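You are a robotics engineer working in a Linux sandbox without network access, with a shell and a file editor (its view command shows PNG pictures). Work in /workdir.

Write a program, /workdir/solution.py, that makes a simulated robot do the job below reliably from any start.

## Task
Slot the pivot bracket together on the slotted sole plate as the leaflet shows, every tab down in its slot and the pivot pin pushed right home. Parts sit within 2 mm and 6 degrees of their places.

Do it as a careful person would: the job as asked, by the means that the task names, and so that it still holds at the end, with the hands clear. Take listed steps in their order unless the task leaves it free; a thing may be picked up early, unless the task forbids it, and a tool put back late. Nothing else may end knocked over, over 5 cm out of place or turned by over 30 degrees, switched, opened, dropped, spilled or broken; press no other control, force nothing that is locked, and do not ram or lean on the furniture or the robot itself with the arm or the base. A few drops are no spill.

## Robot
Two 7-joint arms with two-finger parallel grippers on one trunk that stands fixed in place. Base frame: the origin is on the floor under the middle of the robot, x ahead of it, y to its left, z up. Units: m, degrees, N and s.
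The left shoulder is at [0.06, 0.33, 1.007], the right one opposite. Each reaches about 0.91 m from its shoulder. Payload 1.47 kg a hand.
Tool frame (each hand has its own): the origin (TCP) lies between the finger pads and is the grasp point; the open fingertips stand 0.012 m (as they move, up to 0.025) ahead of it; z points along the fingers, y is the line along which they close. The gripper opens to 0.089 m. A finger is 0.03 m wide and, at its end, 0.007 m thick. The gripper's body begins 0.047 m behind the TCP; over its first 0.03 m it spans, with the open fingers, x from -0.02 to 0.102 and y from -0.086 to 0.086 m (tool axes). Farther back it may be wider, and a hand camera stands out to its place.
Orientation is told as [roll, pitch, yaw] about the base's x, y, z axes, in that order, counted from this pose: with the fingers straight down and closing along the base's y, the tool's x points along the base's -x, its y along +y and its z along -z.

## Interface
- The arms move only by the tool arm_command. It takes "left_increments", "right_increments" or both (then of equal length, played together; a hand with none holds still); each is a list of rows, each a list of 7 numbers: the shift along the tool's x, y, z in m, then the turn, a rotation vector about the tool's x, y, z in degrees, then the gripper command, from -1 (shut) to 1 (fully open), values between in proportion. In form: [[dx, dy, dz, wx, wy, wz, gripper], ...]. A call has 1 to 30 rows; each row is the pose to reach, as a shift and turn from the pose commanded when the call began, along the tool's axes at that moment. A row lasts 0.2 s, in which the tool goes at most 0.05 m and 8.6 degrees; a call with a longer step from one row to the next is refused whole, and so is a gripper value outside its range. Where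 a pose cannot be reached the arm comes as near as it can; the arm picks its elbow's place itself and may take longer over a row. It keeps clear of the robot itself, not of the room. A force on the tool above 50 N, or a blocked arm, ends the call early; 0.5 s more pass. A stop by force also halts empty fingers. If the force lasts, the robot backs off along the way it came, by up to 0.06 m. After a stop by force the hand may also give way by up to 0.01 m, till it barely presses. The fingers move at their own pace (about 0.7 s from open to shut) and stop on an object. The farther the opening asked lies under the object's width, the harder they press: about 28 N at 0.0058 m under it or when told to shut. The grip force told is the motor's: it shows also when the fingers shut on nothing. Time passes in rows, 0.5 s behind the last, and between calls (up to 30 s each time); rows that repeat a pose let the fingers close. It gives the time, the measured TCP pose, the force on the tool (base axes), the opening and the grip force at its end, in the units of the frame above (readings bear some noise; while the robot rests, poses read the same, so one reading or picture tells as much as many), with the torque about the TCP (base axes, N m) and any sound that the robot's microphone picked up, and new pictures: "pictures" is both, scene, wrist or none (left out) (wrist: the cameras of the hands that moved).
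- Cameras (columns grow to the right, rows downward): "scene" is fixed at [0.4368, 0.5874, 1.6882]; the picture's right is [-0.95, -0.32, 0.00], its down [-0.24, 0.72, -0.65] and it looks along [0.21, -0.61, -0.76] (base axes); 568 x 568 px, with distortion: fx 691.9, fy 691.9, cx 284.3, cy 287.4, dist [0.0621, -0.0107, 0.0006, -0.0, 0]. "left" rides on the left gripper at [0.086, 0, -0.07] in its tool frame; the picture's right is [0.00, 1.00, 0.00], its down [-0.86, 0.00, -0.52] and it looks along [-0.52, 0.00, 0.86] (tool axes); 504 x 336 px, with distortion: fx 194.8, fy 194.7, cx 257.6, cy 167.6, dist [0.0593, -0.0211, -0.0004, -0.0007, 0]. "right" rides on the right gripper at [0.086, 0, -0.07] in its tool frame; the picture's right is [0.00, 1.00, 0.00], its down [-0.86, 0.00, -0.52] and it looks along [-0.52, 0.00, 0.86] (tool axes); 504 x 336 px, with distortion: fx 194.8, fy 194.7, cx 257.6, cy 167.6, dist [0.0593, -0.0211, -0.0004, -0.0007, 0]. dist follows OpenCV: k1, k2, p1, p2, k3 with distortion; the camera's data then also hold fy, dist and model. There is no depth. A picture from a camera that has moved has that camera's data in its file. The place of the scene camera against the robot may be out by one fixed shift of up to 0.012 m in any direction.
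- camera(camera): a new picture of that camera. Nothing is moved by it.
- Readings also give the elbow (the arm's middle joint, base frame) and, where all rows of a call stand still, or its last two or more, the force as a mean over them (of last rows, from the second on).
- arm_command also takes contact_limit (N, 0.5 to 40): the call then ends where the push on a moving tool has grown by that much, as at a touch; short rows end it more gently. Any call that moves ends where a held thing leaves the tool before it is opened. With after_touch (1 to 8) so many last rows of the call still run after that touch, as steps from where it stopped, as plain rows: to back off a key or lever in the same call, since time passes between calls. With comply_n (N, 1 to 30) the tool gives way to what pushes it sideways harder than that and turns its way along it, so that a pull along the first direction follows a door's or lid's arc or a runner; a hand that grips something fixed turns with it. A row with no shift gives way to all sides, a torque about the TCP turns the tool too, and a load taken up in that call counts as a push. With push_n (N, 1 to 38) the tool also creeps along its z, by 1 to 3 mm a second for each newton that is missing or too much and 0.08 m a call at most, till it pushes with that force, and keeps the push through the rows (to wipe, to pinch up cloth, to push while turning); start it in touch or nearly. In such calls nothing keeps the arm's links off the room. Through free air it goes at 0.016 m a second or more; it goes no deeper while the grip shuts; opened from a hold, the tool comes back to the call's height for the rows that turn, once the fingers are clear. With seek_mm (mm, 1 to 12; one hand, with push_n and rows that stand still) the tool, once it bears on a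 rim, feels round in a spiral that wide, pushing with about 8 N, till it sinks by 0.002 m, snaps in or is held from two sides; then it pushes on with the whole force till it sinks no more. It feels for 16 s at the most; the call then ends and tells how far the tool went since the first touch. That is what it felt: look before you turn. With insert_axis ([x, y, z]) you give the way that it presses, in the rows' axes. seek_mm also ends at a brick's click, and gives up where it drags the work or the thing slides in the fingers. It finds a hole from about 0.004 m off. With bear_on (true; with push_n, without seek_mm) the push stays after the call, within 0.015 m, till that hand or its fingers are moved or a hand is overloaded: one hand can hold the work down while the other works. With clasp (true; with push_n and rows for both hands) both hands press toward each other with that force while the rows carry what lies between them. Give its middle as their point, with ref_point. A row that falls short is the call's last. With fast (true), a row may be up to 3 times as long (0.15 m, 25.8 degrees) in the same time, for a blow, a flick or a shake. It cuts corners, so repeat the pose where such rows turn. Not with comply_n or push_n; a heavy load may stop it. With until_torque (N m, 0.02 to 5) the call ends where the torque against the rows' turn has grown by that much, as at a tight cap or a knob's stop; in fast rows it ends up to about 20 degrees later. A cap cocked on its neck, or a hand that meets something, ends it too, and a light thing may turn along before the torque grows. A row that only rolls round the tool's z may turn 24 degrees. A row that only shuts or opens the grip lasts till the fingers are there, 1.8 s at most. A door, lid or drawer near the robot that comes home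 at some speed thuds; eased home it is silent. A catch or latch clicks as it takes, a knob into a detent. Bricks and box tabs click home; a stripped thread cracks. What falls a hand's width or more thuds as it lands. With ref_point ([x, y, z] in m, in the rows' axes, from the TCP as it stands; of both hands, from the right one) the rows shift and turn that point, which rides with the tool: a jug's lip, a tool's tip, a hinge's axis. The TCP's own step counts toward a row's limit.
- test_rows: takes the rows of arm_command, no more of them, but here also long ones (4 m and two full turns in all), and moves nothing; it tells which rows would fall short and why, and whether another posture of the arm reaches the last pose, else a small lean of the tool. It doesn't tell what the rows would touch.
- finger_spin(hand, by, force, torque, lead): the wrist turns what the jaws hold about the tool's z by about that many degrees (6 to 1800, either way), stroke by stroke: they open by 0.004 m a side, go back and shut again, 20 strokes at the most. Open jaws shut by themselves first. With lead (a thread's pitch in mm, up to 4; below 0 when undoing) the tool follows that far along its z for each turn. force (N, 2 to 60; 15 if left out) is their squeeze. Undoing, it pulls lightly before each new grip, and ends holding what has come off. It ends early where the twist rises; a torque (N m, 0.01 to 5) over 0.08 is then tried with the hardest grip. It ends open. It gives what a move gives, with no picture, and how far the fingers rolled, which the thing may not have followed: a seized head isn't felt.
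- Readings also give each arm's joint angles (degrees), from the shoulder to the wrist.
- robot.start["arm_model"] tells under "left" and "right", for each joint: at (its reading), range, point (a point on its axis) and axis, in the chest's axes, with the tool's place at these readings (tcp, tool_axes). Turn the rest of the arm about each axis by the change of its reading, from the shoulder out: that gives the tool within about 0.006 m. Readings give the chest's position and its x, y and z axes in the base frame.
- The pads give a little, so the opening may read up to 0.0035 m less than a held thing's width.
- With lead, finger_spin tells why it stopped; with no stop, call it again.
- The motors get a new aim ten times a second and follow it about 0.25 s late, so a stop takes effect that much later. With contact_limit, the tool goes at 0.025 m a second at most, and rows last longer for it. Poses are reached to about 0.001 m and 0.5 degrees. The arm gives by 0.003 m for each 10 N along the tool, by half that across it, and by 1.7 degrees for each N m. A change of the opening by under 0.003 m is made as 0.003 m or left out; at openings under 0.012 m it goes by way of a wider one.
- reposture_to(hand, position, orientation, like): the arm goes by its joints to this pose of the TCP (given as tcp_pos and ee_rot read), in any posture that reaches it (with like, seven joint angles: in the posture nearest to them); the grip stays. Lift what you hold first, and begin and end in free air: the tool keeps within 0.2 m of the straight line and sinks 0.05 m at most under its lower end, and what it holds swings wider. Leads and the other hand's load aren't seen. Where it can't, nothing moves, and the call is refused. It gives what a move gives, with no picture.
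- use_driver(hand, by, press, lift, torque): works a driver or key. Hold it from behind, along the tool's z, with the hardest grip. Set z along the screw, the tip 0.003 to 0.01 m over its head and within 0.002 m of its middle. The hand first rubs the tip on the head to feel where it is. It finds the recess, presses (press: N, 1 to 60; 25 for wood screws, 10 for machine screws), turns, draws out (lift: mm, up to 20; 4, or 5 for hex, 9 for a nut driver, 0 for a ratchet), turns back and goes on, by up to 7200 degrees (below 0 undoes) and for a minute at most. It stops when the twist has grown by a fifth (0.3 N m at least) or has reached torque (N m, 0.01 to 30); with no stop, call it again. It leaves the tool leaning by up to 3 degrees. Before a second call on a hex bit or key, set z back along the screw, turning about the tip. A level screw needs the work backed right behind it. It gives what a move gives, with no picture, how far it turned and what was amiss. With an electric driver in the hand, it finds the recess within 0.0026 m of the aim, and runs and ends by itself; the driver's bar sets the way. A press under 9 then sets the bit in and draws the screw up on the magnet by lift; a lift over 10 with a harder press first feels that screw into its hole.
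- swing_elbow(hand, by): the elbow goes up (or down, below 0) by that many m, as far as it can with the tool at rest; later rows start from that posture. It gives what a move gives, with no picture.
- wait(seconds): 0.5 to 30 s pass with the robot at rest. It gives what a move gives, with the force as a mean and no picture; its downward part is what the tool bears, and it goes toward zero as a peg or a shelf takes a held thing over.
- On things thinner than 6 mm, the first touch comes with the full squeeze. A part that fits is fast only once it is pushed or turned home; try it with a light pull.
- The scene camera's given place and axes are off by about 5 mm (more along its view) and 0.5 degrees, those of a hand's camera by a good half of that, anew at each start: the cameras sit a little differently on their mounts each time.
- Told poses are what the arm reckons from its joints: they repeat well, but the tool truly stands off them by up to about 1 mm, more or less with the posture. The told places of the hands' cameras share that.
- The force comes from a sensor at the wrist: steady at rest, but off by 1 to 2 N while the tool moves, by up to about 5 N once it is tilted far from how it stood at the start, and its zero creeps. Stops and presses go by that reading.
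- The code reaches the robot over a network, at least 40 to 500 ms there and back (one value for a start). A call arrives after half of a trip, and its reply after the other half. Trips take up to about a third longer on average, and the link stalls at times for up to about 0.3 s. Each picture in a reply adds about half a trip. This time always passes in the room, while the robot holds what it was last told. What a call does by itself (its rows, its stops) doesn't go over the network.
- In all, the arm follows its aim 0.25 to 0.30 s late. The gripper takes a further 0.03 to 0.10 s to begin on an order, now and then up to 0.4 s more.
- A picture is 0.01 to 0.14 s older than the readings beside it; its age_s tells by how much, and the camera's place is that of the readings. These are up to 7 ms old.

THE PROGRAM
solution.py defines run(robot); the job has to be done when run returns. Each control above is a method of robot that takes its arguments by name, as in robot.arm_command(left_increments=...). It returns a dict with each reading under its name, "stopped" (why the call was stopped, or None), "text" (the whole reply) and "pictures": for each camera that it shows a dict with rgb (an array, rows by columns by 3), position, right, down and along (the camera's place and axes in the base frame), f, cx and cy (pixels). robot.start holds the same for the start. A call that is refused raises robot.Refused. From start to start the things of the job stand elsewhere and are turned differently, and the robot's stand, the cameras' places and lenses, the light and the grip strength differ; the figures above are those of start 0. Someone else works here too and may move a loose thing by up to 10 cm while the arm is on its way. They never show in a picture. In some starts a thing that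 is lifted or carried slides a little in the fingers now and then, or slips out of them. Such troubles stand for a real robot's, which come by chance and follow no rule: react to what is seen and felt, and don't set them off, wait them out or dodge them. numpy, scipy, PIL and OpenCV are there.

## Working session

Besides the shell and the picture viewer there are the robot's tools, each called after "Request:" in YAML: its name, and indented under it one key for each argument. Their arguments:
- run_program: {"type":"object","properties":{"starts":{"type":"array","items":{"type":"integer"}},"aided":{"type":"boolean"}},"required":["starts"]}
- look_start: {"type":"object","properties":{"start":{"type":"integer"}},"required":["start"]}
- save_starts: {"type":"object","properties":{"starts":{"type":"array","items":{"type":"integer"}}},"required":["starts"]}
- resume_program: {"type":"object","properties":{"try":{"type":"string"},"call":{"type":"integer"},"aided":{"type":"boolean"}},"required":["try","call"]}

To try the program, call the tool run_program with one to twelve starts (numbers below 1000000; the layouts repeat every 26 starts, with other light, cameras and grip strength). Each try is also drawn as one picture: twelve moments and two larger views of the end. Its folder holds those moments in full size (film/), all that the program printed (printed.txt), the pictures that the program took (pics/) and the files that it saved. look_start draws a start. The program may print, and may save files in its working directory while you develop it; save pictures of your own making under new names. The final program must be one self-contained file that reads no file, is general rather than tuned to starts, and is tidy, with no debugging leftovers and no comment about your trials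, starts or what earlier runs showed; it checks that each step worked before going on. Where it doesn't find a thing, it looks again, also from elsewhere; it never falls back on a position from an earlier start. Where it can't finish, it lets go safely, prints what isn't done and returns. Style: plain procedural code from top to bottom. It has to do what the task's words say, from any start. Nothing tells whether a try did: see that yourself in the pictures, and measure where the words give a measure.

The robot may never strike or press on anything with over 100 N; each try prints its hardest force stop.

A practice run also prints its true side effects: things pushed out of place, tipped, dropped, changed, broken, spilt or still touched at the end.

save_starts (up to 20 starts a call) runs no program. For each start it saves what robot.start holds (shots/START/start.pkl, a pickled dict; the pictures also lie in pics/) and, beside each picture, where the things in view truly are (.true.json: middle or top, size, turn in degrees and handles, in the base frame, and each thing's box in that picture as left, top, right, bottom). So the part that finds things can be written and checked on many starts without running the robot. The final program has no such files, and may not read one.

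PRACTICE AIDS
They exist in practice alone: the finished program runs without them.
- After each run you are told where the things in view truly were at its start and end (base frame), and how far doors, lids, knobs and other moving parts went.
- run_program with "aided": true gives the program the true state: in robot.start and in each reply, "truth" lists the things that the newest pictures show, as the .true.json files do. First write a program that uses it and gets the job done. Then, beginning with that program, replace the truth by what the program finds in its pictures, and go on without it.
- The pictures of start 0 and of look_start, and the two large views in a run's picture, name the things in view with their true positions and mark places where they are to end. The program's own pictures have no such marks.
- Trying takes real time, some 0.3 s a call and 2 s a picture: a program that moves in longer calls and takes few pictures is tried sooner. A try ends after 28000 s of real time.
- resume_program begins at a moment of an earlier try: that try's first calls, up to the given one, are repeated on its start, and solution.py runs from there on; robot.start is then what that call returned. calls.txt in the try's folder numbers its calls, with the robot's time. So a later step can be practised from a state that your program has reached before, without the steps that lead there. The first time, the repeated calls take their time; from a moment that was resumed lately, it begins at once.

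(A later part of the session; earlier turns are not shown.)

```bash
cd /workdir && ls && wc -l src/*.py && cat src/a_geom.py src/b_shapes.py
```

```text
build.sh
cont.py
dev.py
e1.py
e2.py
e3.py
mkres.py
pics
q.py
runs
shots
solution.py
src
start0
t1.py
t2.py
t3.py
t4.py
t5.py
t6.py
t7.py
t8.py
v
xlib.py
   91 src/a_geom.py
  141 src/b_shapes.py
  231 src/c_see.py
  275 src/d_move.py
  258 src/e_find.py
  123 src/f_plan.py
  189 src/g_handle.py
  116 src/h_plate.py
   81 src/y_main.py
   40 src/z_debug.py
 1545 total
"""Slots the pivot bracket together on its sole plate.

Order of the leaflet: sole plate, four bosses, two long ribs, two cross ribs,
deck, two cheeks, pivot pin. The parts are found by fitting their outlines to
the pictures of the hand cameras, and are felt into their slots.
Lengths are in m unless a name or comment says mm; poses are 4 x 4 matrices.
"""
import itertools

import cv2
import numpy as np
from scipy.optimize import least_squares, linear_sum_assignment
from scipy.spatial import ConvexHull, cKDTree
from scipy.spatial.transform import Rotation

MM = 0.001
DEG = np.pi / 180
X, Y, Z = np.eye(3)


# ---------------------------------------------------------------- poses

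def unit(v):
    v = np.asarray(v, float)
    return v / np.maximum(np.linalg.norm(v, axis=-1, keepdims=True), 1e-12)


def frame(axes, origin=(0, 0, 0)):
    pose = np.eye(4)
    pose[:3, :3], pose[:3, 3] = axes, origin
    return pose


def shift(*offset):
    return frame(np.eye(3), np.ravel(offset))


def turn(axis, degrees):
    return frame(cv2.Rodrigues(unit(axis) * degrees * DEG)[0])


def twist(six):
    """The pose for a shift (first three) and a rotation vector (last three)."""
    return frame(cv2.Rodrigues(np.array(six[3:], float))[0], six[:3])


def untwist(pose):
    return np.r_[pose[:3, 3], Rotation.from_matrix(pose[:3, :3]).as_rotvec()]


def inverse(pose):
    return frame(pose[:3, :3].T, -pose[:3, :3].T @ pose[:3, 3])


def carry(pose, points):
    return np.asarray(points, float) @ pose[:3, :3].T + pose[:3, 3]


def apart(a, b):
    """Distance (m) and angle (degrees) between two poses."""
    six = untwist(inverse(a) @ b)
    return np.linalg.norm(six[:3]), np.linalg.norm(six[3:]) / DEG


def heading(pose):
    return np.arctan2(pose[1, 0], pose[0, 0]) / DEG


def tilt_of(pose):
    return np.arccos(np.clip(pose[2, 2], -1, 1)) / DEG


def flat_pose(x, y, z, yaw):
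    return shift(x, y, z) @ turn(Z, yaw)


def levelled(pose, height):
    return flat_pose(*pose[:2, 3], height, heading(pose))


def between(a, b, share):
    six = untwist(inverse(a) @ b)
    return a @ twist(six * share)


def raised(pose, height):
    return shift(0, 0, height) @ pose


def six(a, b):
    return np.round(untwist(inverse(a) @ b) / [MM, MM, MM, DEG, DEG, DEG], 2)

# ---------------------------------------------------------------- shapes of the kit
# A solid is an outline (mm) drawn out along a third axis; a shape is a list of solids.

LYING = np.eye(3)
STANDING = np.array([X, Z, -Y]).T
END_ON = np.array([Y, Z, X]).T
CELL = 0.25


def arc(x, y, radius, start=0, end=360):
    steps = max(3, int(abs(end - start) / 15))
    angles = np.linspace(start, end, steps + 1)[:steps + (end - start != 360)] * DEG
    return list(zip(x + radius * np.cos(angles), y + radius * np.sin(angles)))


def oblong(x, y, length, width, corner=0):
    a, b = length / 2 - corner, width / 2 - corner
    corners = [(x + a, y + b), (x - a, y + b), (x - a, y - b), (x + a, y - b)]
    if not corner:
        return corners
    return [p for k, c in enumerate(corners) for p in arc(*c, corner, 90 * k, 90 * k + 90)]


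def mirrored(half):
    return half + [(-u, v) for u, v in half[::-1]]


def solid(loops, low, high, axes=LYING, round_=None, faces=(0, 1)):
    """Samples a solid's edges and draws its section, for fitting, sight lines and clearances."""
    loops = [np.array(loop, float) for loop in loops]
    points, tangents = [], []
    for loop in loops:
        steps = np.roll(loop, -1, 0) - loop
        ways = unit(steps)
        for start, step, way, before in zip(loop, steps, ways, np.roll(ways, 1, 0)):
            length = np.linalg.norm(step)
            sharp = way @ before < 0.8
            if sharp and high - low > 3:
                for share in (0.3, 0.5, 0.7):
                    points.append([*start, low + share * (high - low)])
                    tangents.append(Z)
            if sharp and length < 3:
                continue
            count = max(1, round(length / (2.5 if length < 40 else 4)))
            for share, face in itertools.product((np.arange(count) + 0.5) / count, faces):
                points.append([*(start + share * step), (low, high)[face]])
                tangents.append([*way, 0])
    corner = loops[0].min(0) - 1
    size = np.ceil((loops[0].max(0) + 1 - corner) / CELL).astype(int)
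    section = np.zeros(size[::-1], np.uint8)
    for k, loop in enumerate(loops):
        cv2.fillPoly(section, [np.round((loop - corner) / CELL * 16).astype(np.int32)], int(k == 0), shift=4)
    return dict(place=frame(axes), corner=corner, section=cv2.erode(section, np.ones((3, 3), np.uint8)) > 0,
                distance=cv2.distanceTransform(1 - section, cv2.DIST_L2, 5) * CELL,
                low=np.r_[loops[0].min(0), low], high=np.r_[loops[0].max(0), high], round=round_,
                points=np.array(points) @ axes.T * MM, tangents=np.array(tangents) @ axes.T)


def cylinder(radius, low, high, axes=LYING, bore=0, faces=(0, 1)):
    loops = [arc(0, 0, radius)] + ([arc(0, 0, bore)] if bore else [])
    return solid(loops, low, high, axes, radius, faces)


def block(x, y, z):
    """A box from its three ranges (mm)."""
    return solid([oblong(np.mean(x), np.mean(y), x[1] - x[0], y[1] - y[0])], *z, faces=(1,))


def moved(shape, pose):
    return [dict(body, place=pose @ body["place"], points=carry(pose, body["points"]),
                 tangents=body["tangents"] @ pose[:3, :3].T) for body in shape]


def at_mm(x, y, z, yaw=0):
    return flat_pose(x * MM, y * MM, z * MM, yaw)


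FOUR = [(1, 1), (-1, 1), (-1, -1), (1, -1)]
CHEEK_SLOTS = [oblong(20 * s, 0, 5.5, 30.5) for s in (1, -1)]
SHAPES = {
    "sole": [solid([oblong(0, 0, 220, 140, 6)] + CHEEK_SLOTS
                   + [arc(92 * a, 52 * b, 7.8) for a, b in FOUR]
                   + [oblong(36 * a, 22 * b, 20.5, 5.5) for a, b in FOUR]
                   + [oblong(60 * a, 44 * b, 5.5, 16.5) for a, b in FOUR], -6, 0, faces=(1,))],
    "boss": [cylinder(12, 0, 15, bore=4.5), cylinder(7.5, -5, 0, faces=(0,))],
    "long rib": [solid([mirrored([(26, 0), (26, -3.5), (27.5, -5), (44.5, -5), (46, -3.5), (46, 0), (80, 0),
                                  (80, 40), (64.3, 40), (62.8, 38.5), (62.8, 19.7), (57.2, 19.7),
                                  (57.2, 38.5), (55.7, 40), (48, 40), (48, 43.5), (46.5, 45), (33.5, 45),
                                  (32, 43.5), (32, 40)])], -2.5, 2.5, STANDING)],
    "cross rib": [solid([mirrored([(17.7, 0), (19.2, 1.5), (19.2, 20.3), (24.8, 20.3), (24.8, 1.5), (26.3, 0),
                                   (36, 0), (36, -3.5), (37.5, -5), (50.5, -5), (52, -3.5), (52, 0), (58, 0),
                                   (58, 10), (32, 40)])], -2.5, 2.5, STANDING)],
    "deck": [solid([oblong(0, 0, 150, 60, 4)] + CHEEK_SLOTS
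                   + [oblong(40 * a, 22 * b, 16.5, 5.5) for a, b in FOUR], 0, 6)],
    "cheek": [solid([[(-26, 0), (-15, 0), (-15, -48.5), (-13.5, -50), (13.5, -50), (15, -48.5), (15, 0), (26, 0)]
                     + arc(0, 30, 26, 0, 180), arc(0, 30, 8.4)], -2.5, 2.5, STANDING)],
    "pin": [cylinder(8, -65, 0, END_ON, faces=(0,)), cylinder(12, 0, 23.5, END_ON)],
    "rib rack": [block((-65, 65), y, (0, 20)) for y in ((-95, -78), (-72, -28), (-22, 22), (28, 72), (78, 95))],
    "cheek rack": [block((-75, 75), y, (0, 28)) for y in ((-22, -3), (3, 22))],
    "deck stand": [block((-60, 60), (-17, 17), (-22, 0))],
    "pin cradle": [block(x, y, (-24, 2)) for x in ((-62, -54), (-12, -4)) for y in ((-13, -9), (9, 13))],
}
PIN_PLAN = [solid([[(-66, -8), (0, -8), (0, -12), (24, -12), (24, 12), (0, 12), (0, 8), (-66, 8)]], -1, 0, faces=(1,))]

# Height of each thing's origin over the bench as it is laid out, and what belongs with it there.
STANDS = {"sole": 0.006, "boss": 0.005, "deck": 0.022, "pin": 0.024, "rib rack": 0, "cheek rack": 0}
WITH_IT = {"rib rack": [("cross rib", at_mm(0, -75, 11)), ("cross rib", at_mm(0, -25, 11)),
                        ("long rib", at_mm(0, 25, 11)), ("long rib", at_mm(0, 75, 11))],
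           "cheek rack": [("cheek", at_mm(-43, 0, 56)), ("cheek", at_mm(43, 0, 56))],
           "deck": [("deck stand", at_mm(0, 0, 0))], "pin": [("pin cradle", at_mm(0, 0, 0))]}

# Where the parts go, in the frame of the sole plate's top face, in the leaflet's order.
SEATS = {"boss": [at_mm(92 * a, 52 * b, 0) for a, b in FOUR],
         "long rib": [at_mm(0, 22, 0), at_mm(0, -22, 0)],
         "cross rib": [at_mm(60, 0, 0, 90), at_mm(-60, 0, 0, 90)],
         "deck": [at_mm(0, 0, 40)],
         "cheek": [at_mm(20, 0, 46, 90), at_mm(-20, 0, 46, 90)],
         "pin": [at_mm(22.5, 0, 76), at_mm(-22.5, 0, 76, 180)]}
NEEDED = {"boss": 4, "long rib": 2, "cross rib": 2, "deck": 1, "cheek": 2, "pin": 1}
THICKNESS = {"boss": 0.024, "long rib": 0.005, "cross rib": 0.005, "deck": 0.06, "cheek": 0.005, "pin": 0.024}


# A boss comes to rest upright, on the edges of spigot and flange, on its side or upside down.
BOSS_TILTS = np.array([0, 42, 90, 180])
BOSS_MIDDLE = np.array([0, 0, 0.0075])


def outline(name):
    return np.vstack([body["points"] for body in SHAPES[name]])


def twins(name, pose):
    """The poses in which the part is just the same."""
    return [pose @ turn(Z, yaw) for yaw in range(0, 360, {"boss": 15, "pin": 360}.get(name, 180))]


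def resting_boss(spot, yaw, tilt):
    """The pose of a boss that rests on this spot with its top tilted toward the yaw."""
    pose = turn(Z, yaw) @ turn(Y, tilt) @ shift(-BOSS_MIDDLE)
    return shift(spot - carry(pose, outline("boss"))[:, 2].min() * Z) @ pose
```

```bash
cd /workdir && cat src/c_see.py src/d_move.py
```

```text
# ---------------------------------------------------------------- cameras and edge fitting

def project(view, points):
    """Pixels of base-frame points, and whether they lie well inside the picture."""
    local = carry(inverse(view["pose"]), points)
    depth = np.maximum(local[..., 2], 1e-3)
    x, y = np.clip(local[..., 0] / depth, -2, 2), np.clip(local[..., 1] / depth, -2, 2)
    k1, k2, p1, p2, k3 = view["dist"]
    r2 = np.minimum(x * x + y * y, 3)
    gain = 1 + r2 * (k1 + r2 * (k2 + r2 * k3))
    u = view["f"][0] * (x * gain + 2 * p1 * x * y + p2 * (r2 + 2 * x * x)) + view["c"][0]
    v = view["f"][1] * (y * gain + p1 * (r2 + 2 * y * y) + 2 * p2 * x * y) + view["c"][1]
    rows, cols = view["rgb"].shape[:2]
    inside = (depth > 0.02) & (u > 3) & (u < cols - 4) & (v > 3) & (v < rows - 4)
    return np.stack([u, v], -1), inside


def make_view(picture):
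    """A picture with its camera's data; the pose's axes are right, down and along."""
    u, _, vt = np.linalg.svd(np.array([picture["right"], picture["down"], picture["along"]], float).T)
    rgb = np.asarray(picture["rgb"], np.float32)
    return dict(pose=frame(u @ vt, picture["position"]), rgb=rgb, tone=16 * np.sqrt(rgb + 12),
                f=(picture["f"], picture.get("fy", picture["f"])), c=(picture["cx"], picture["cy"]),
                dist=picture.get("dist", np.zeros(5)), free=np.ones(rgb.shape[:2], bool), hand=None)


def sample(image, pixels):
    grid = pixels.astype(np.float32).reshape(len(pixels), -1, 2)
    values = cv2.remap(image, grid[..., 0], grid[..., 1], cv2.INTER_CUBIC, borderMode=cv2.BORDER_REPLICATE)
    return values.reshape(pixels.shape[:-1] + image.shape[2:])


def hidden(eye, points, things):
    """Which points one of the things, each a (shape, pose), hides from the eye."""
    blocked = np.zeros(len(points), bool)
    for shape, pose in things:
        for body in shape:
            local = inverse(pose @ body["place"])
            start = carry(local, eye) / MM
            way = carry(local, points) / MM - start
            way[np.abs(way) < 1e-9] = 1e-9
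            a, b = (body["low"] + 0.2 - start) / way, (body["high"] - 0.2 - start) / way
            enter = np.maximum(np.minimum(a, b).max(1), 0)
            leave = np.minimum(np.maximum(a, b).min(1), 1)
            hit = np.flatnonzero((leave > enter) & ~blocked)
            along = enter[hit, None] + (leave - enter)[hit, None] * np.linspace(0, 1, 20)
            cells = np.round((start[:2] + along[..., None] * way[hit, None, :2] - body["corner"]) / CELL).astype(int)
            blocked[hit] = body["section"][cells[..., 1], cells[..., 0]].any(1)
    return blocked


def visible_edges(view, shape, pose, others=()):
    """Points on the edges that this view should show, and their directions (part's frame)."""
    eye = view["pose"][:3, 3]
    points, tangents = [b["points"] for b in shape], [b["tangents"] for b in shape]
    for body in shape:
        if body["round"]:
            local = carry(inverse(pose @ body["place"]), eye) / MM
            spread = np.arccos(min(1, body["round"] / np.hypot(*local[:2])))
            levels = np.arange(body["low"][2] + 1.5, body["high"][2] - 1, 2)
            for angle in np.arctan2(local[1], local[0]) + np.array([spread, -spread]):
                rim = body["round"] * np.array([np.cos(angle), np.sin(angle)])
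                points.append(carry(body["place"], np.array([[*rim, level] for level in levels]) * MM))
                tangents.append(np.tile(body["place"][:3, 2], (len(levels), 1)))
    points, tangents = np.vstack(points), np.vstack(tangents)
    world = carry(pose, points)
    pixels, keep = project(view, world)
    at = np.round(pixels[keep]).astype(int)
    keep[keep] = view["free"][at[:, 1], at[:, 0]]
    keep[keep] = ~hidden(eye, world[keep], [(shape, pose), *others])
    return points[keep], tangents[keep]


def edge_normals(view, world, ways):
    pixels = project(view, world)[0]
    along = unit(project(view, world + ways * 1e-4)[0] - pixels)
    return pixels, along, along[:, ::-1] * [1, -1]


def find_edges(view, pose, points, tangents, reach):
    """Looks up to `reach` pixels across each edge: the pixel found, the edge's normal, a weight."""
    pixels, along, across = edge_normals(view, carry(pose, points), tangents @ pose[:3, :3].T)
    steps = np.arange(-np.ceil(reach) - 1, np.ceil(reach) + 1.1, 0.5)
    grid = (pixels[:, None, None] + steps[:, None, None] * across[:, None, None]
            + np.array([-1, 0, 1])[:, None] * along[:, None, None])
    profile = sample(view["tone"], grid).mean(2)
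    slope = np.linalg.norm(profile[:, 2:] - profile[:, :-2], axis=2)
    left, mid, right = slope[:, :-2], slope[:, 1:-1], slope[:, 2:]
    merit = ((mid >= left) & (mid > right)) * mid ** 0.7 * np.exp(-(steps[2:-2] / reach) ** 2)
    best, row = merit.argmax(1), np.arange(len(points))
    left, mid, right = left[row, best], mid[row, best], right[row, best]
    offset = steps[2:-2][best] + np.clip(0.25 * (right - left) / np.maximum(2 * mid - left - right, 1e-6), -0.25, 0.25)
    weight = (merit[row, best] > 0) * np.clip((mid - 3) / 9, 0, 1)
    return pixels + offset[:, None] * across, across, weight


def fit(shape, pose, views, slack, reaches=(6, 4, 2.5, 1.5, 1.2), others=(), prior=None):
    """Moves a shape onto its edges in the views.

    slack: how far it may stray from the prior along (mm) and about (degrees) its own axes.
    Gives the pose, the share of its visible edges that were found there (match), their
    number (count) and the information matrix.
    """
    prior = pose if prior is None else prior
    stiffness = 1 / (np.maximum(slack, 1e-4) * [MM, MM, MM, DEG, DEG, DEG]) ** 2
    for reach in reaches:
        seen = []
        for view in views:
            points, tangents = visible_edges(view, shape, pose, others)
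            if len(points):
                seen.append((view, points, *find_edges(view, pose, points, tangents, reach)))
        if not seen:
            return dict(pose=pose, match=0, count=0, information=np.diag(stiffness))
        for _ in range(4):
            normal, pull = np.diag(stiffness), -stiffness * untwist(inverse(prior) @ pose)
            agree = []
            for view, points, found, across, weight in seen:
                world = carry(pose, points)
                pixels = project(view, world)[0]
                miss = ((found - pixels) * across).sum(1)
                gain = np.stack([((project(view, world + 1e-5 * axis)[0] - pixels) * across).sum(1) / 1e-5
                                 for axis in pose[:3, :3].T], 1)
                rows = np.hstack([gain, np.cross(points, gain)])
                trust = weight / (1 + (miss / (0.35 * reach)) ** 2) ** 2 / (0.4 * reach) ** 2
                normal += rows.T @ (rows * trust[:, None])
                pull += rows.T @ (miss * trust)
                agree.append(weight * np.exp(-miss ** 2))
            pose = pose @ twist(np.linalg.solve(normal, pull))
    agree = np.concatenate(agree)
    return dict(pose=pose, match=agree.mean(), count=len(agree), information=normal)


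def edge_field(views, xs, ys, height):
    """Edge directions on a level plane as doubled-angle vectors, averaged over the views."""
    grid = np.stack([*np.meshgrid(xs, ys), np.full((len(ys), len(xs)), height)], -1)
    total, seen = np.zeros((len(ys), len(xs), 2), np.float32), np.zeros((len(ys), len(xs)), np.float32)
    for view in views:
        pixels, inside = project(view, grid)
        pixels = pixels.astype(np.float32)
        inside &= cv2.remap(view["free"].astype(np.uint8), pixels, None, cv2.INTER_NEAREST) > 0
        flat = cv2.remap(view["tone"], cv2.resize(pixels, None, fx=2, fy=2), None, cv2.INTER_LINEAR)
        flat = cv2.GaussianBlur(flat, (0, 0), 0.7)
        gx, gy = cv2.Sobel(flat, cv2.CV_32F, 1, 0) / 8, cv2.Sobel(flat, cv2.CV_32F, 0, 1) / 8
        field = np.dstack([(gx * gx - gy * gy).sum(2), 2 * (gx * gy).sum(2)])
        field /= (gx * gx + gy * gy).sum(2)[..., None] + 25
        total += cv2.resize(field, inside.shape[::-1], interpolation=cv2.INTER_AREA) * inside[..., None]
        seen += inside
    return total / np.maximum(seen, 1)[..., None]


def search(shape, views, height, region, yaws, count=4):
    """The likeliest level poses of a shape, by its edges as seen from above, best first."""
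    cell = 0.002
    points, tangents = np.vstack([b["points"] for b in shape]), np.vstack([b["tangents"] for b in shape])
    keep = (np.abs(tangents[:, 2]) < 0.01) & ~hidden(np.array([0, 0, 50.0]), points, [(shape, np.eye(4))])
    points, tangents = points[keep], tangents[keep]
    half = int(np.hypot(points[:, 0], points[:, 1]).max() / cell) + 2
    xs, ys = (np.arange(low - half * cell, high + half * cell, cell) for low, high in region)
    levels = np.round(points[:, 2] / MM)
    fields = {level: edge_field(views, xs, ys, height + level * MM)
              for level in set(levels) if (levels == level).mean() > 0.1}
    best = np.full((len(ys) - 2 * half, len(xs) - 2 * half), -np.inf)
    best_yaw = np.zeros_like(best)
    for yaw in yaws:
        cells = np.round(carry(turn(Z, yaw), points)[:, :2] / cell).astype(int) + half
        doubled = 2 * (np.arctan2(tangents[:, 1], tangents[:, 0]) + (yaw + 90) * DEG)
        score = 0
        for level, field in fields.items():
            stencil, on = np.zeros((2 * half + 1, 2 * half + 1, 2), np.float32), levels == level
            stencil[cells[on, 1], cells[on, 0]] = np.c_[np.cos(doubled[on]), np.sin(doubled[on])]
            score = score + cv2.matchTemplate(field, stencil, cv2.TM_CCORR) / np.square(stencil).sum()
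        best_yaw[score > best] = yaw
        best = np.maximum(best, score)
    poses = []
    for _ in range(count):
        row, col = np.unravel_index(best.argmax(), best.shape)
        poses.append(flat_pose(xs[col + half], ys[row + half], height, best_yaw[row, col]))
        best[max(0, row - 4):row + 5, max(0, col - 4):col + 5] = -np.inf
    return poses


def brass(view):
    """Pixels that are far yellower than the bench."""
    rgb = cv2.GaussianBlur(view["rgb"], (0, 0), 0.7)
    ratio = (rgb[..., 2] + 8) / (rgb[..., 1] + 8)
    bright = rgb[..., 0] > 60
    return (ratio < 0.5 * np.median(ratio[bright & view["free"]])) & bright & (rgb[..., 1] > 0.45 * rgb[..., 0]) & view["free"]


def on_level(view, pixels, height):
    """Where the sight lines of these pixels meet a level plane."""
    (fx, fy), (cx, cy) = view["f"], view["c"]
    lens = np.array([[fx, 0, cx], [0, fy, cy], [0, 0, 1]])
    flat = cv2.undistortPoints(np.reshape(pixels, (-1, 1, 2)).astype(float), lens, np.array(view["dist"], float))
    ways = np.c_[flat[:, 0], np.ones(len(flat))] @ view["pose"][:3, :3].T
    eye = view["pose"][:3, 3]
    return eye + ways * ((height - eye[2]) / np.minimum(ways[:, 2], -1e-3))[:, None]


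def finger_tip(width):
    """How far the fingertips stand ahead of the TCP at this opening."""
    return np.interp(width, [0, 0.012, 0.03, 0.05, 0.07, 0.089], [0.0246, 0.0253, 0.0251, 0.0229, 0.0187, 0.0123])


def gripper_lumps(width):
    """The hand as convex lumps, each given by its corners in the tool frame."""
    gap, tip = width / 2 / MM, finger_tip(width) / MM
    elbow_y, elbow_z = np.interp(gap, [0, 6, 18, 45], [54, 60, 70, 88]), np.interp(gap, [0, 18, 45], [-39, -50, -72])
    lumps = []
    for side in (1, -1):
        for half, outline in ((15, [(gap, tip), (gap + 7, tip), (gap + 7, tip - 42), (gap, tip - 42)]),
                              (9, [(gap, tip - 8), (gap + 14, tip - 8), (gap + 14, tip - 42), (gap, tip - 42)]),
                              (15, [(gap + 1, tip - 40), (gap + 16, tip - 42), (elbow_y, elbow_z + 4),
                                    (elbow_y - 4, elbow_z - 14), (50, -85), (min(gap + 1, 18), -50)])):
            lumps.append([(x, side * y, z) for x in (half, -half) for y, z in outline])
    lumps.append([(a * x, b * y, z) for a, b in FOUR for x, y, z in ((22, 50, -47), (36, 50, -160))])
    lumps.append(list(itertools.product((-59, -30), (-25, 25), (-126, -85))))
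    lumps.append([(x, y, z) for y in (-14, 14) for x, z in ((78, -77), (101, -66), (114, -89), (91, -103))])
    lumps.append([(x, y, z) for y in (-5, 5) for x, z in ((34, -133), (34, -122), (85, -91), (90, -100))])
    lumps.append([(44 * np.cos(a), 44 * np.sin(a), z) for a in np.arange(8) * np.pi / 4 for z in (-160, -290)])
    return [np.array(lump, float) * MM for lump in lumps]


def mask_lumps(view, tool, lumps):
    """Marks the pixels that these lumps of a hand cover."""
    covered = np.zeros(view["free"].shape, np.uint8)
    for lump in lumps:
        hull = cv2.convexHull(np.round(project(view, carry(tool, lump))[0]).astype(np.int32))
        cv2.fillConvexPoly(covered, hull, 1)
    view["free"] &= cv2.dilate(covered, np.ones((7, 7), np.uint8)) == 0

# ---------------------------------------------------------------- the robot

HANDS = ("left", "right")
DOWN = frame(np.diag([1.0, -1, -1]))
FULL_OPENING = 0.089
LONGEST_REACH = 0.642
MOUNT = frame(np.array([Y, -unit([0.8556, 0, 0.5176]), unit([-0.5176, 0, 0.8556])]).T, (0.086, 0, -0.07))
state = {}


def begin(robot):
    state.clear()
    state.update(robot=robot, reading=robot.start, things=[], held={}, arm={}, bench=0.74, side_fence=-0.45,
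                 mount={hand: MOUNT for hand in HANDS}, opening={hand: FULL_OPENING for hand in HANDS})
    for hand in HANDS:
        model = robot.start["arm_model"][hand]
        joints = np.array(model["point"]) + robot.start["chest position"]
        to_tcp = np.array(model["tcp"]) - model["point"][4]
        length = to_tcp @ unit(model["axis"][6])
        state["arm"][hand] = dict(shoulder=joints[0], tool_length=abs(length),
                                  wrist_offset=np.sqrt(to_tcp @ to_tcp - length ** 2))


def tool_pose(hand):
    told = Rotation.from_euler("xyz", state["reading"][hand + "_ee_rot"], degrees=True).as_matrix()
    return frame(told @ np.diag([-1.0, 1, -1]), state["reading"][hand + "_tcp_pos"])


def finger_gap(hand):
    return state["reading"][hand + "_gripper_width"]


def stretch(hand, pose):
    """Distance from the shoulder to the wrist that this tool pose needs."""
    arm = state["arm"][hand]
    way = pose[:3, 3] - arm["tool_length"] * pose[:3, 2] - arm["shoulder"]
    along = way @ pose[:3, 2]
    return np.hypot(along, np.sqrt(way @ way - along ** 2) - arm["wrist_offset"])


def bearing(hand, point):
    way = np.asarray(point) - state["arm"][hand]["shoulder"]
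    return np.arctan2(way[1], way[0]) / DEG


def lean_and_spin(hand, pose):
    """The tool's lean from straight down (rotation vector) and its roll from camera-outward (degrees)."""
    axis = np.cross(-Z, pose[:3, 2])
    lean = unit(axis) * np.arccos(np.clip(-pose[2, 2], -1, 1))
    yaw = heading(twist(np.r_[0, 0, 0, -lean]) @ pose)
    return lean, (yaw - bearing(hand, pose[:3, 3]) + 180) % 360 - 180


def tool_at(hand, point, spin=0, lean=(0, 0, 0)):
    return twist(np.r_[point, lean]) @ turn(Z, bearing(hand, point) + spin) @ DOWN


def outward(hand, point, out, aside=0):
    """The lean that points the fingers away from the shoulder and to its left, by so many degrees."""
    return carry(turn(Z, bearing(hand, point)), [aside * DEG, -out * DEG, 0])


def within_reach(hand, pose):
    """The pose, leant outward about the TCP as far as the arm needs to get there."""
    for out in range(50):
        leant = twist(np.r_[pose[:3, 3], outward(hand, pose[:3, 3], out)]) @ frame(pose[:3, :3])
        if stretch(hand, leant) <= LONGEST_REACH:
            break
    return leant


def send(paths, aim=None, **options):
    """One call: takes each hand through its poses. Returns why it stopped early, or None.

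    aim: the pose that was last commanded, where a touch has kept the tool from reaching it.
    """
    for hand, poses in paths.items():
        origin = inverse(tool_pose(hand) if aim is None else aim)
        grip = float(np.clip(2 * state["opening"][hand] / FULL_OPENING - 1, -1, 1))
        options[hand + "_increments"] = [[*(untwist(origin @ pose) / [1, 1, 1, DEG, DEG, DEG]).tolist(), grip]
                                         for pose in poses]
    state["reading"] = state["robot"].arm_command(**options)
    return state["reading"]["stopped"]


def follow(hand, corners, step=0.035, **options):
    """Goes through the poses in straight lines. Returns why it stopped early, or None."""
    poses, last = [], tool_pose(hand)
    for corner in corners:
        distance, angle = apart(last, corner)
        count = int(max(distance / step, angle / 7)) + 1
        poses += [between(last, corner, (k + 1) / count) for k in range(count)]
        last = corner
    for first in range(0, len(poses), 30):
        distance, angle = apart(tool_pose(hand), poses[first])
        stopped = "fell behind" if distance > 0.049 or angle > 8.5 else send({hand: poses[first:first + 30]}, **options)
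        if stopped:
            return stopped
    return None


def set_fingers(openings):
    state["opening"].update(openings)
    return send({hand: [tool_pose(hand)] * 2 for hand in openings})


def rest():
    state["reading"] = state["robot"].wait(seconds=0.5)


def look(hand):
    """A picture of the hand's camera, placed by the tool's pose and the camera's mount."""
    view = make_view(state["robot"].camera(camera=hand)["pictures"][hand])
    tool = tool_pose(hand)
    view.update(hand=hand, tool=tool, pose=tool @ state["mount"][hand])
    mask_lumps(view, tool, gripper_lumps(finger_gap(hand))[:7])
    return view


# ---------------------------------------------------------------- keeping clear

def hand_points(width):
    """Points all over the hand's surface, in the tool frame."""
    key = "hand %d" % round(width / MM)
    if key not in state:
        points = []
        for lump in gripper_lumps(width):
            for a, b, c in lump[ConvexHull(lump).simplices]:
                count = int(max(np.linalg.norm([b - a, c - a, c - b], axis=1)) / 0.004) + 1
                u, v = np.array([(i, j) for i in range(count + 1) for j in range(count + 1 - i)]).T / count
                points.append(a + u[:, None] * (b - a) + v[:, None] * (c - a))
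        points = np.vstack(points)
        spacing = np.where(points[:, 2:] > -0.02, 0.003, np.where(points[:, 2:] > -0.13, 0.006, 0.02))
        state[key] = points[np.unique(np.c_[np.round(points / spacing), spacing], axis=0, return_index=True)[1]]
    return state[key]


def others_than(*left_out):
    """(shape, pose) of the things that stand on the bench."""
    left_out += tuple(part for part, _ in state["held"].values())
    return [(SHAPES[thing["name"]], thing["pose"]) for thing in state["things"]
            if not any(thing is other for other in left_out)]


def clearance(points, things, far=0.03, floor=True):
    """The least distance from the points to the things and the bench, up to `far`."""
    least = min(far, points[:, 2].min() - state["bench"]) if floor else far
    points = points[points[:, 2] < state["bench"] + 0.12 + far]
    for shape, pose in things:
        near = points[np.abs(points[:, :2] - pose[:2, 3]).max(1) < 0.135 + far]
        for body in shape if len(near) else ():
            local = carry(inverse(pose @ body["place"]), near) / MM
            boxed = np.clip(local, body["low"], body["high"])
            cells = np.round((boxed[:, :2] - body["corner"]) / CELL).astype(int)
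            distance = np.hypot(np.linalg.norm(local - boxed, axis=1), body["distance"][cells[:, 1], cells[:, 0]])
            least = min(least, distance.min() * MM)
    return least


def fence_room(points):
    """Room to the wall beside the kit and to the leaflet, which leans back behind the farthest thing."""
    foot = max([0.82] + [thing["pose"][0, 3] + 0.025 for thing in state["things"]])
    ahead = foot + 0.55 * (points[:, 2] - state["bench"]) - points[:, 0]
    return min(ahead.min(), points[:, 1].min() - state["side_fence"])


def moving_points(hand):
    points = hand_points(max(finger_gap(hand), state["opening"][hand]))
    if hand in state["held"]:
        part, in_hand = state["held"][hand]
        points = np.vstack([points, carry(in_hand, outline(part["name"]))])
    return points


def swing(hand, start, goal, height):
    """Poses from above the start to above the goal, no lower than the height, never past the wrist's stop."""
    (lean_a, spin_a), (lean_b, spin_b) = lean_and_spin(hand, start), lean_and_spin(hand, goal)
    a, b = (np.r_[pose[:2, 3], max(pose[2, 3], height)] for pose in (start, goal))
    degrees = np.hypot(abs(spin_b - spin_a) + abs(bearing(hand, a) - bearing(hand, b)), np.linalg.norm(lean_b - lean_a) / DEG)
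    count = int(max(np.linalg.norm(b - a) / 0.03, degrees / 6.5)) + 1
    return [within_reach(hand, tool_at(hand, a + (b - a) * share, spin_a + (spin_b - spin_a) * share,
                                       lean_a + (lean_b - lean_a) * share)) for share in np.linspace(0, 1, count + 1)]


def move(hand, corners, step=0.035):
    stopped = follow(hand, corners, step)
    if stopped:
        raise RuntimeError("a move was cut short (%s)" % stopped.split(";")[0])


def travel(hand, goal):
    """Up, across at the lowest height that clears everything, and down to the goal."""
    start, things, points = tool_pose(hand), others_than(), moving_points(hand)
    for height in min(start[2, 3], goal[2, 3]) + np.arange(0, 0.25, 0.015):
        across = swing(hand, start, goal, height)
        if all(clearance(carry(pose, points), things) > 0.014 for pose in across):
            break
    move(hand, across + [goal])
    if apart(tool_pose(hand), goal)[0] > 0.002:
        move(hand, [goal])


def carrying_legs(hand, start, goal):
    """Two level stretches of tool poses that take the held part from over the start to over the goal.

    The way is kept low and off the bosses, so that a part that slips does not fall far or on them.
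    """
    part, in_hand = state["held"][hand]
    things, points, body = others_than(), moving_points(hand), outline(part["name"])
    bosses = np.array([pose[:2, 3] for shape, pose in things if shape is SHAPES["boss"]] + [(0, 0)])
    margin = 0.005 if part["name"] == "boss" else 0.009
    first, last = start @ in_hand, goal @ in_hand
    yaw = np.diff([bearing(hand, tool[:3, 3]) + lean_and_spin(hand, tool)[1] for tool in (start, goal)])[0]
    tip = untwist(turn(Z, -yaw) @ frame(last[:3, :3] @ first[:3, :3].T))
    a, b = first[:3, 3] * [1, 1, 0], last[:3, 3] * [1, 1, 0]
    ways = []
    for share, aside in [(0.5, 0), *itertools.product((0.15, 0.5, 0.85), (0.025, -0.025, 0.05, -0.05, 0.08, -0.08, 0.12, -0.12))]:
        via = a + share * (b - a) + aside * unit(np.cross(Z, b - a))
        legs, length = [], 0
        for begin, end, since, until in ((a, via, 0, share), (via, b, share, 1)):
            distance = np.linalg.norm(end - begin)
            count = int(max(distance / 0.008, (until - since) * np.hypot(yaw, np.linalg.norm(tip) / DEG) / 3)) + 2
            legs.append([shift(point) @ turn(Z, yaw * done) @ twist(tip * done) @ frame(first[:3, :3])
                         for point, done in zip(np.linspace(begin, end, count), np.linspace(since, until, count))])
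            gaps = [np.linalg.norm(carry(pose, body[::5])[:, None, :2] - bosses, axis=2).min() for pose in legs[-1]]
            length += distance * (1 + 4 * np.mean(np.array(gaps) < 0.024))
        ways += [((length + 0.03) * (rise + 0.025), max(first[2, 3], last[2, 3]) + rise, legs) for rise in np.arange(0, 0.13, 0.006)]
    for _, height, legs in sorted(ways, key=lambda way: way[0]):
        legs = [[raised(pose, height) @ inverse(in_hand) for pose in leg] for leg in legs]
        tools = legs[0] + legs[1]
        if all(stretch(hand, tool) < LONGEST_REACH + 0.003 and clearance(carry(tool, points), things, 0.012) > margin
               for first_of in (0, 2, 1, 3) for tool in tools[first_of::4]):
            return legs
    return [swing(hand, start, goal, max(start[2, 3], goal[2, 3]) + 0.08)]


def carry_to(hand, goal, lift):
    """Lifts the held part by so much at least and brings the tool to the goal."""
    start = raised(tool_pose(hand), lift)
    legs = carrying_legs(hand, start, goal)
    print("   carry rise %.0f end %.0f len %.0f of %.0f" % ((legs[0][0][2, 3] - start[2, 3]) / MM, (legs[-1][-1][2, 3] - goal[2, 3]) / MM,
          sum(apart(l[0], l[-1])[0] for l in legs) / MM, apart(start, goal)[0] / MM), len(legs))
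    move(hand, [start, legs[0][0]], step=0.01)
    for leg in legs:
        move(hand, leg[2:-1:2] + leg[-1:], step=0.018)
    if apart(tool_pose(hand), goal)[0] > 0.002:
        move(hand, [goal], step=0.012)


def home_pose(hand):
    return tool_at(hand, (0.44, 0.36 if hand == "left" else -0.3, state["bench"] + 0.25))


def unwind(hand):
    """Brings the arm into its plain posture: elbow up and clear of the wall, camera outward."""
    pose = home_pose(hand)
    angles = Rotation.from_matrix(pose[:3, :3] @ np.diag([-1.0, 1, -1])).as_euler("xyz", degrees=True)
    state["reading"] = state["robot"].reposture_to(hand=hand, position=pose[:3, 3].tolist(), orientation=angles.tolist(),
                                                   like=[8, -15, -6, 125, 0, 70, 0])


def park(hand):
    if apart(tool_pose(hand), home_pose(hand))[0] > 0.02:
        travel(hand, home_pose(hand))
        unwind(hand)


def other_hand(hand):
    return HANDS[hand == "left"]


def make_way(hand):
    park(other_hand(hand))
```

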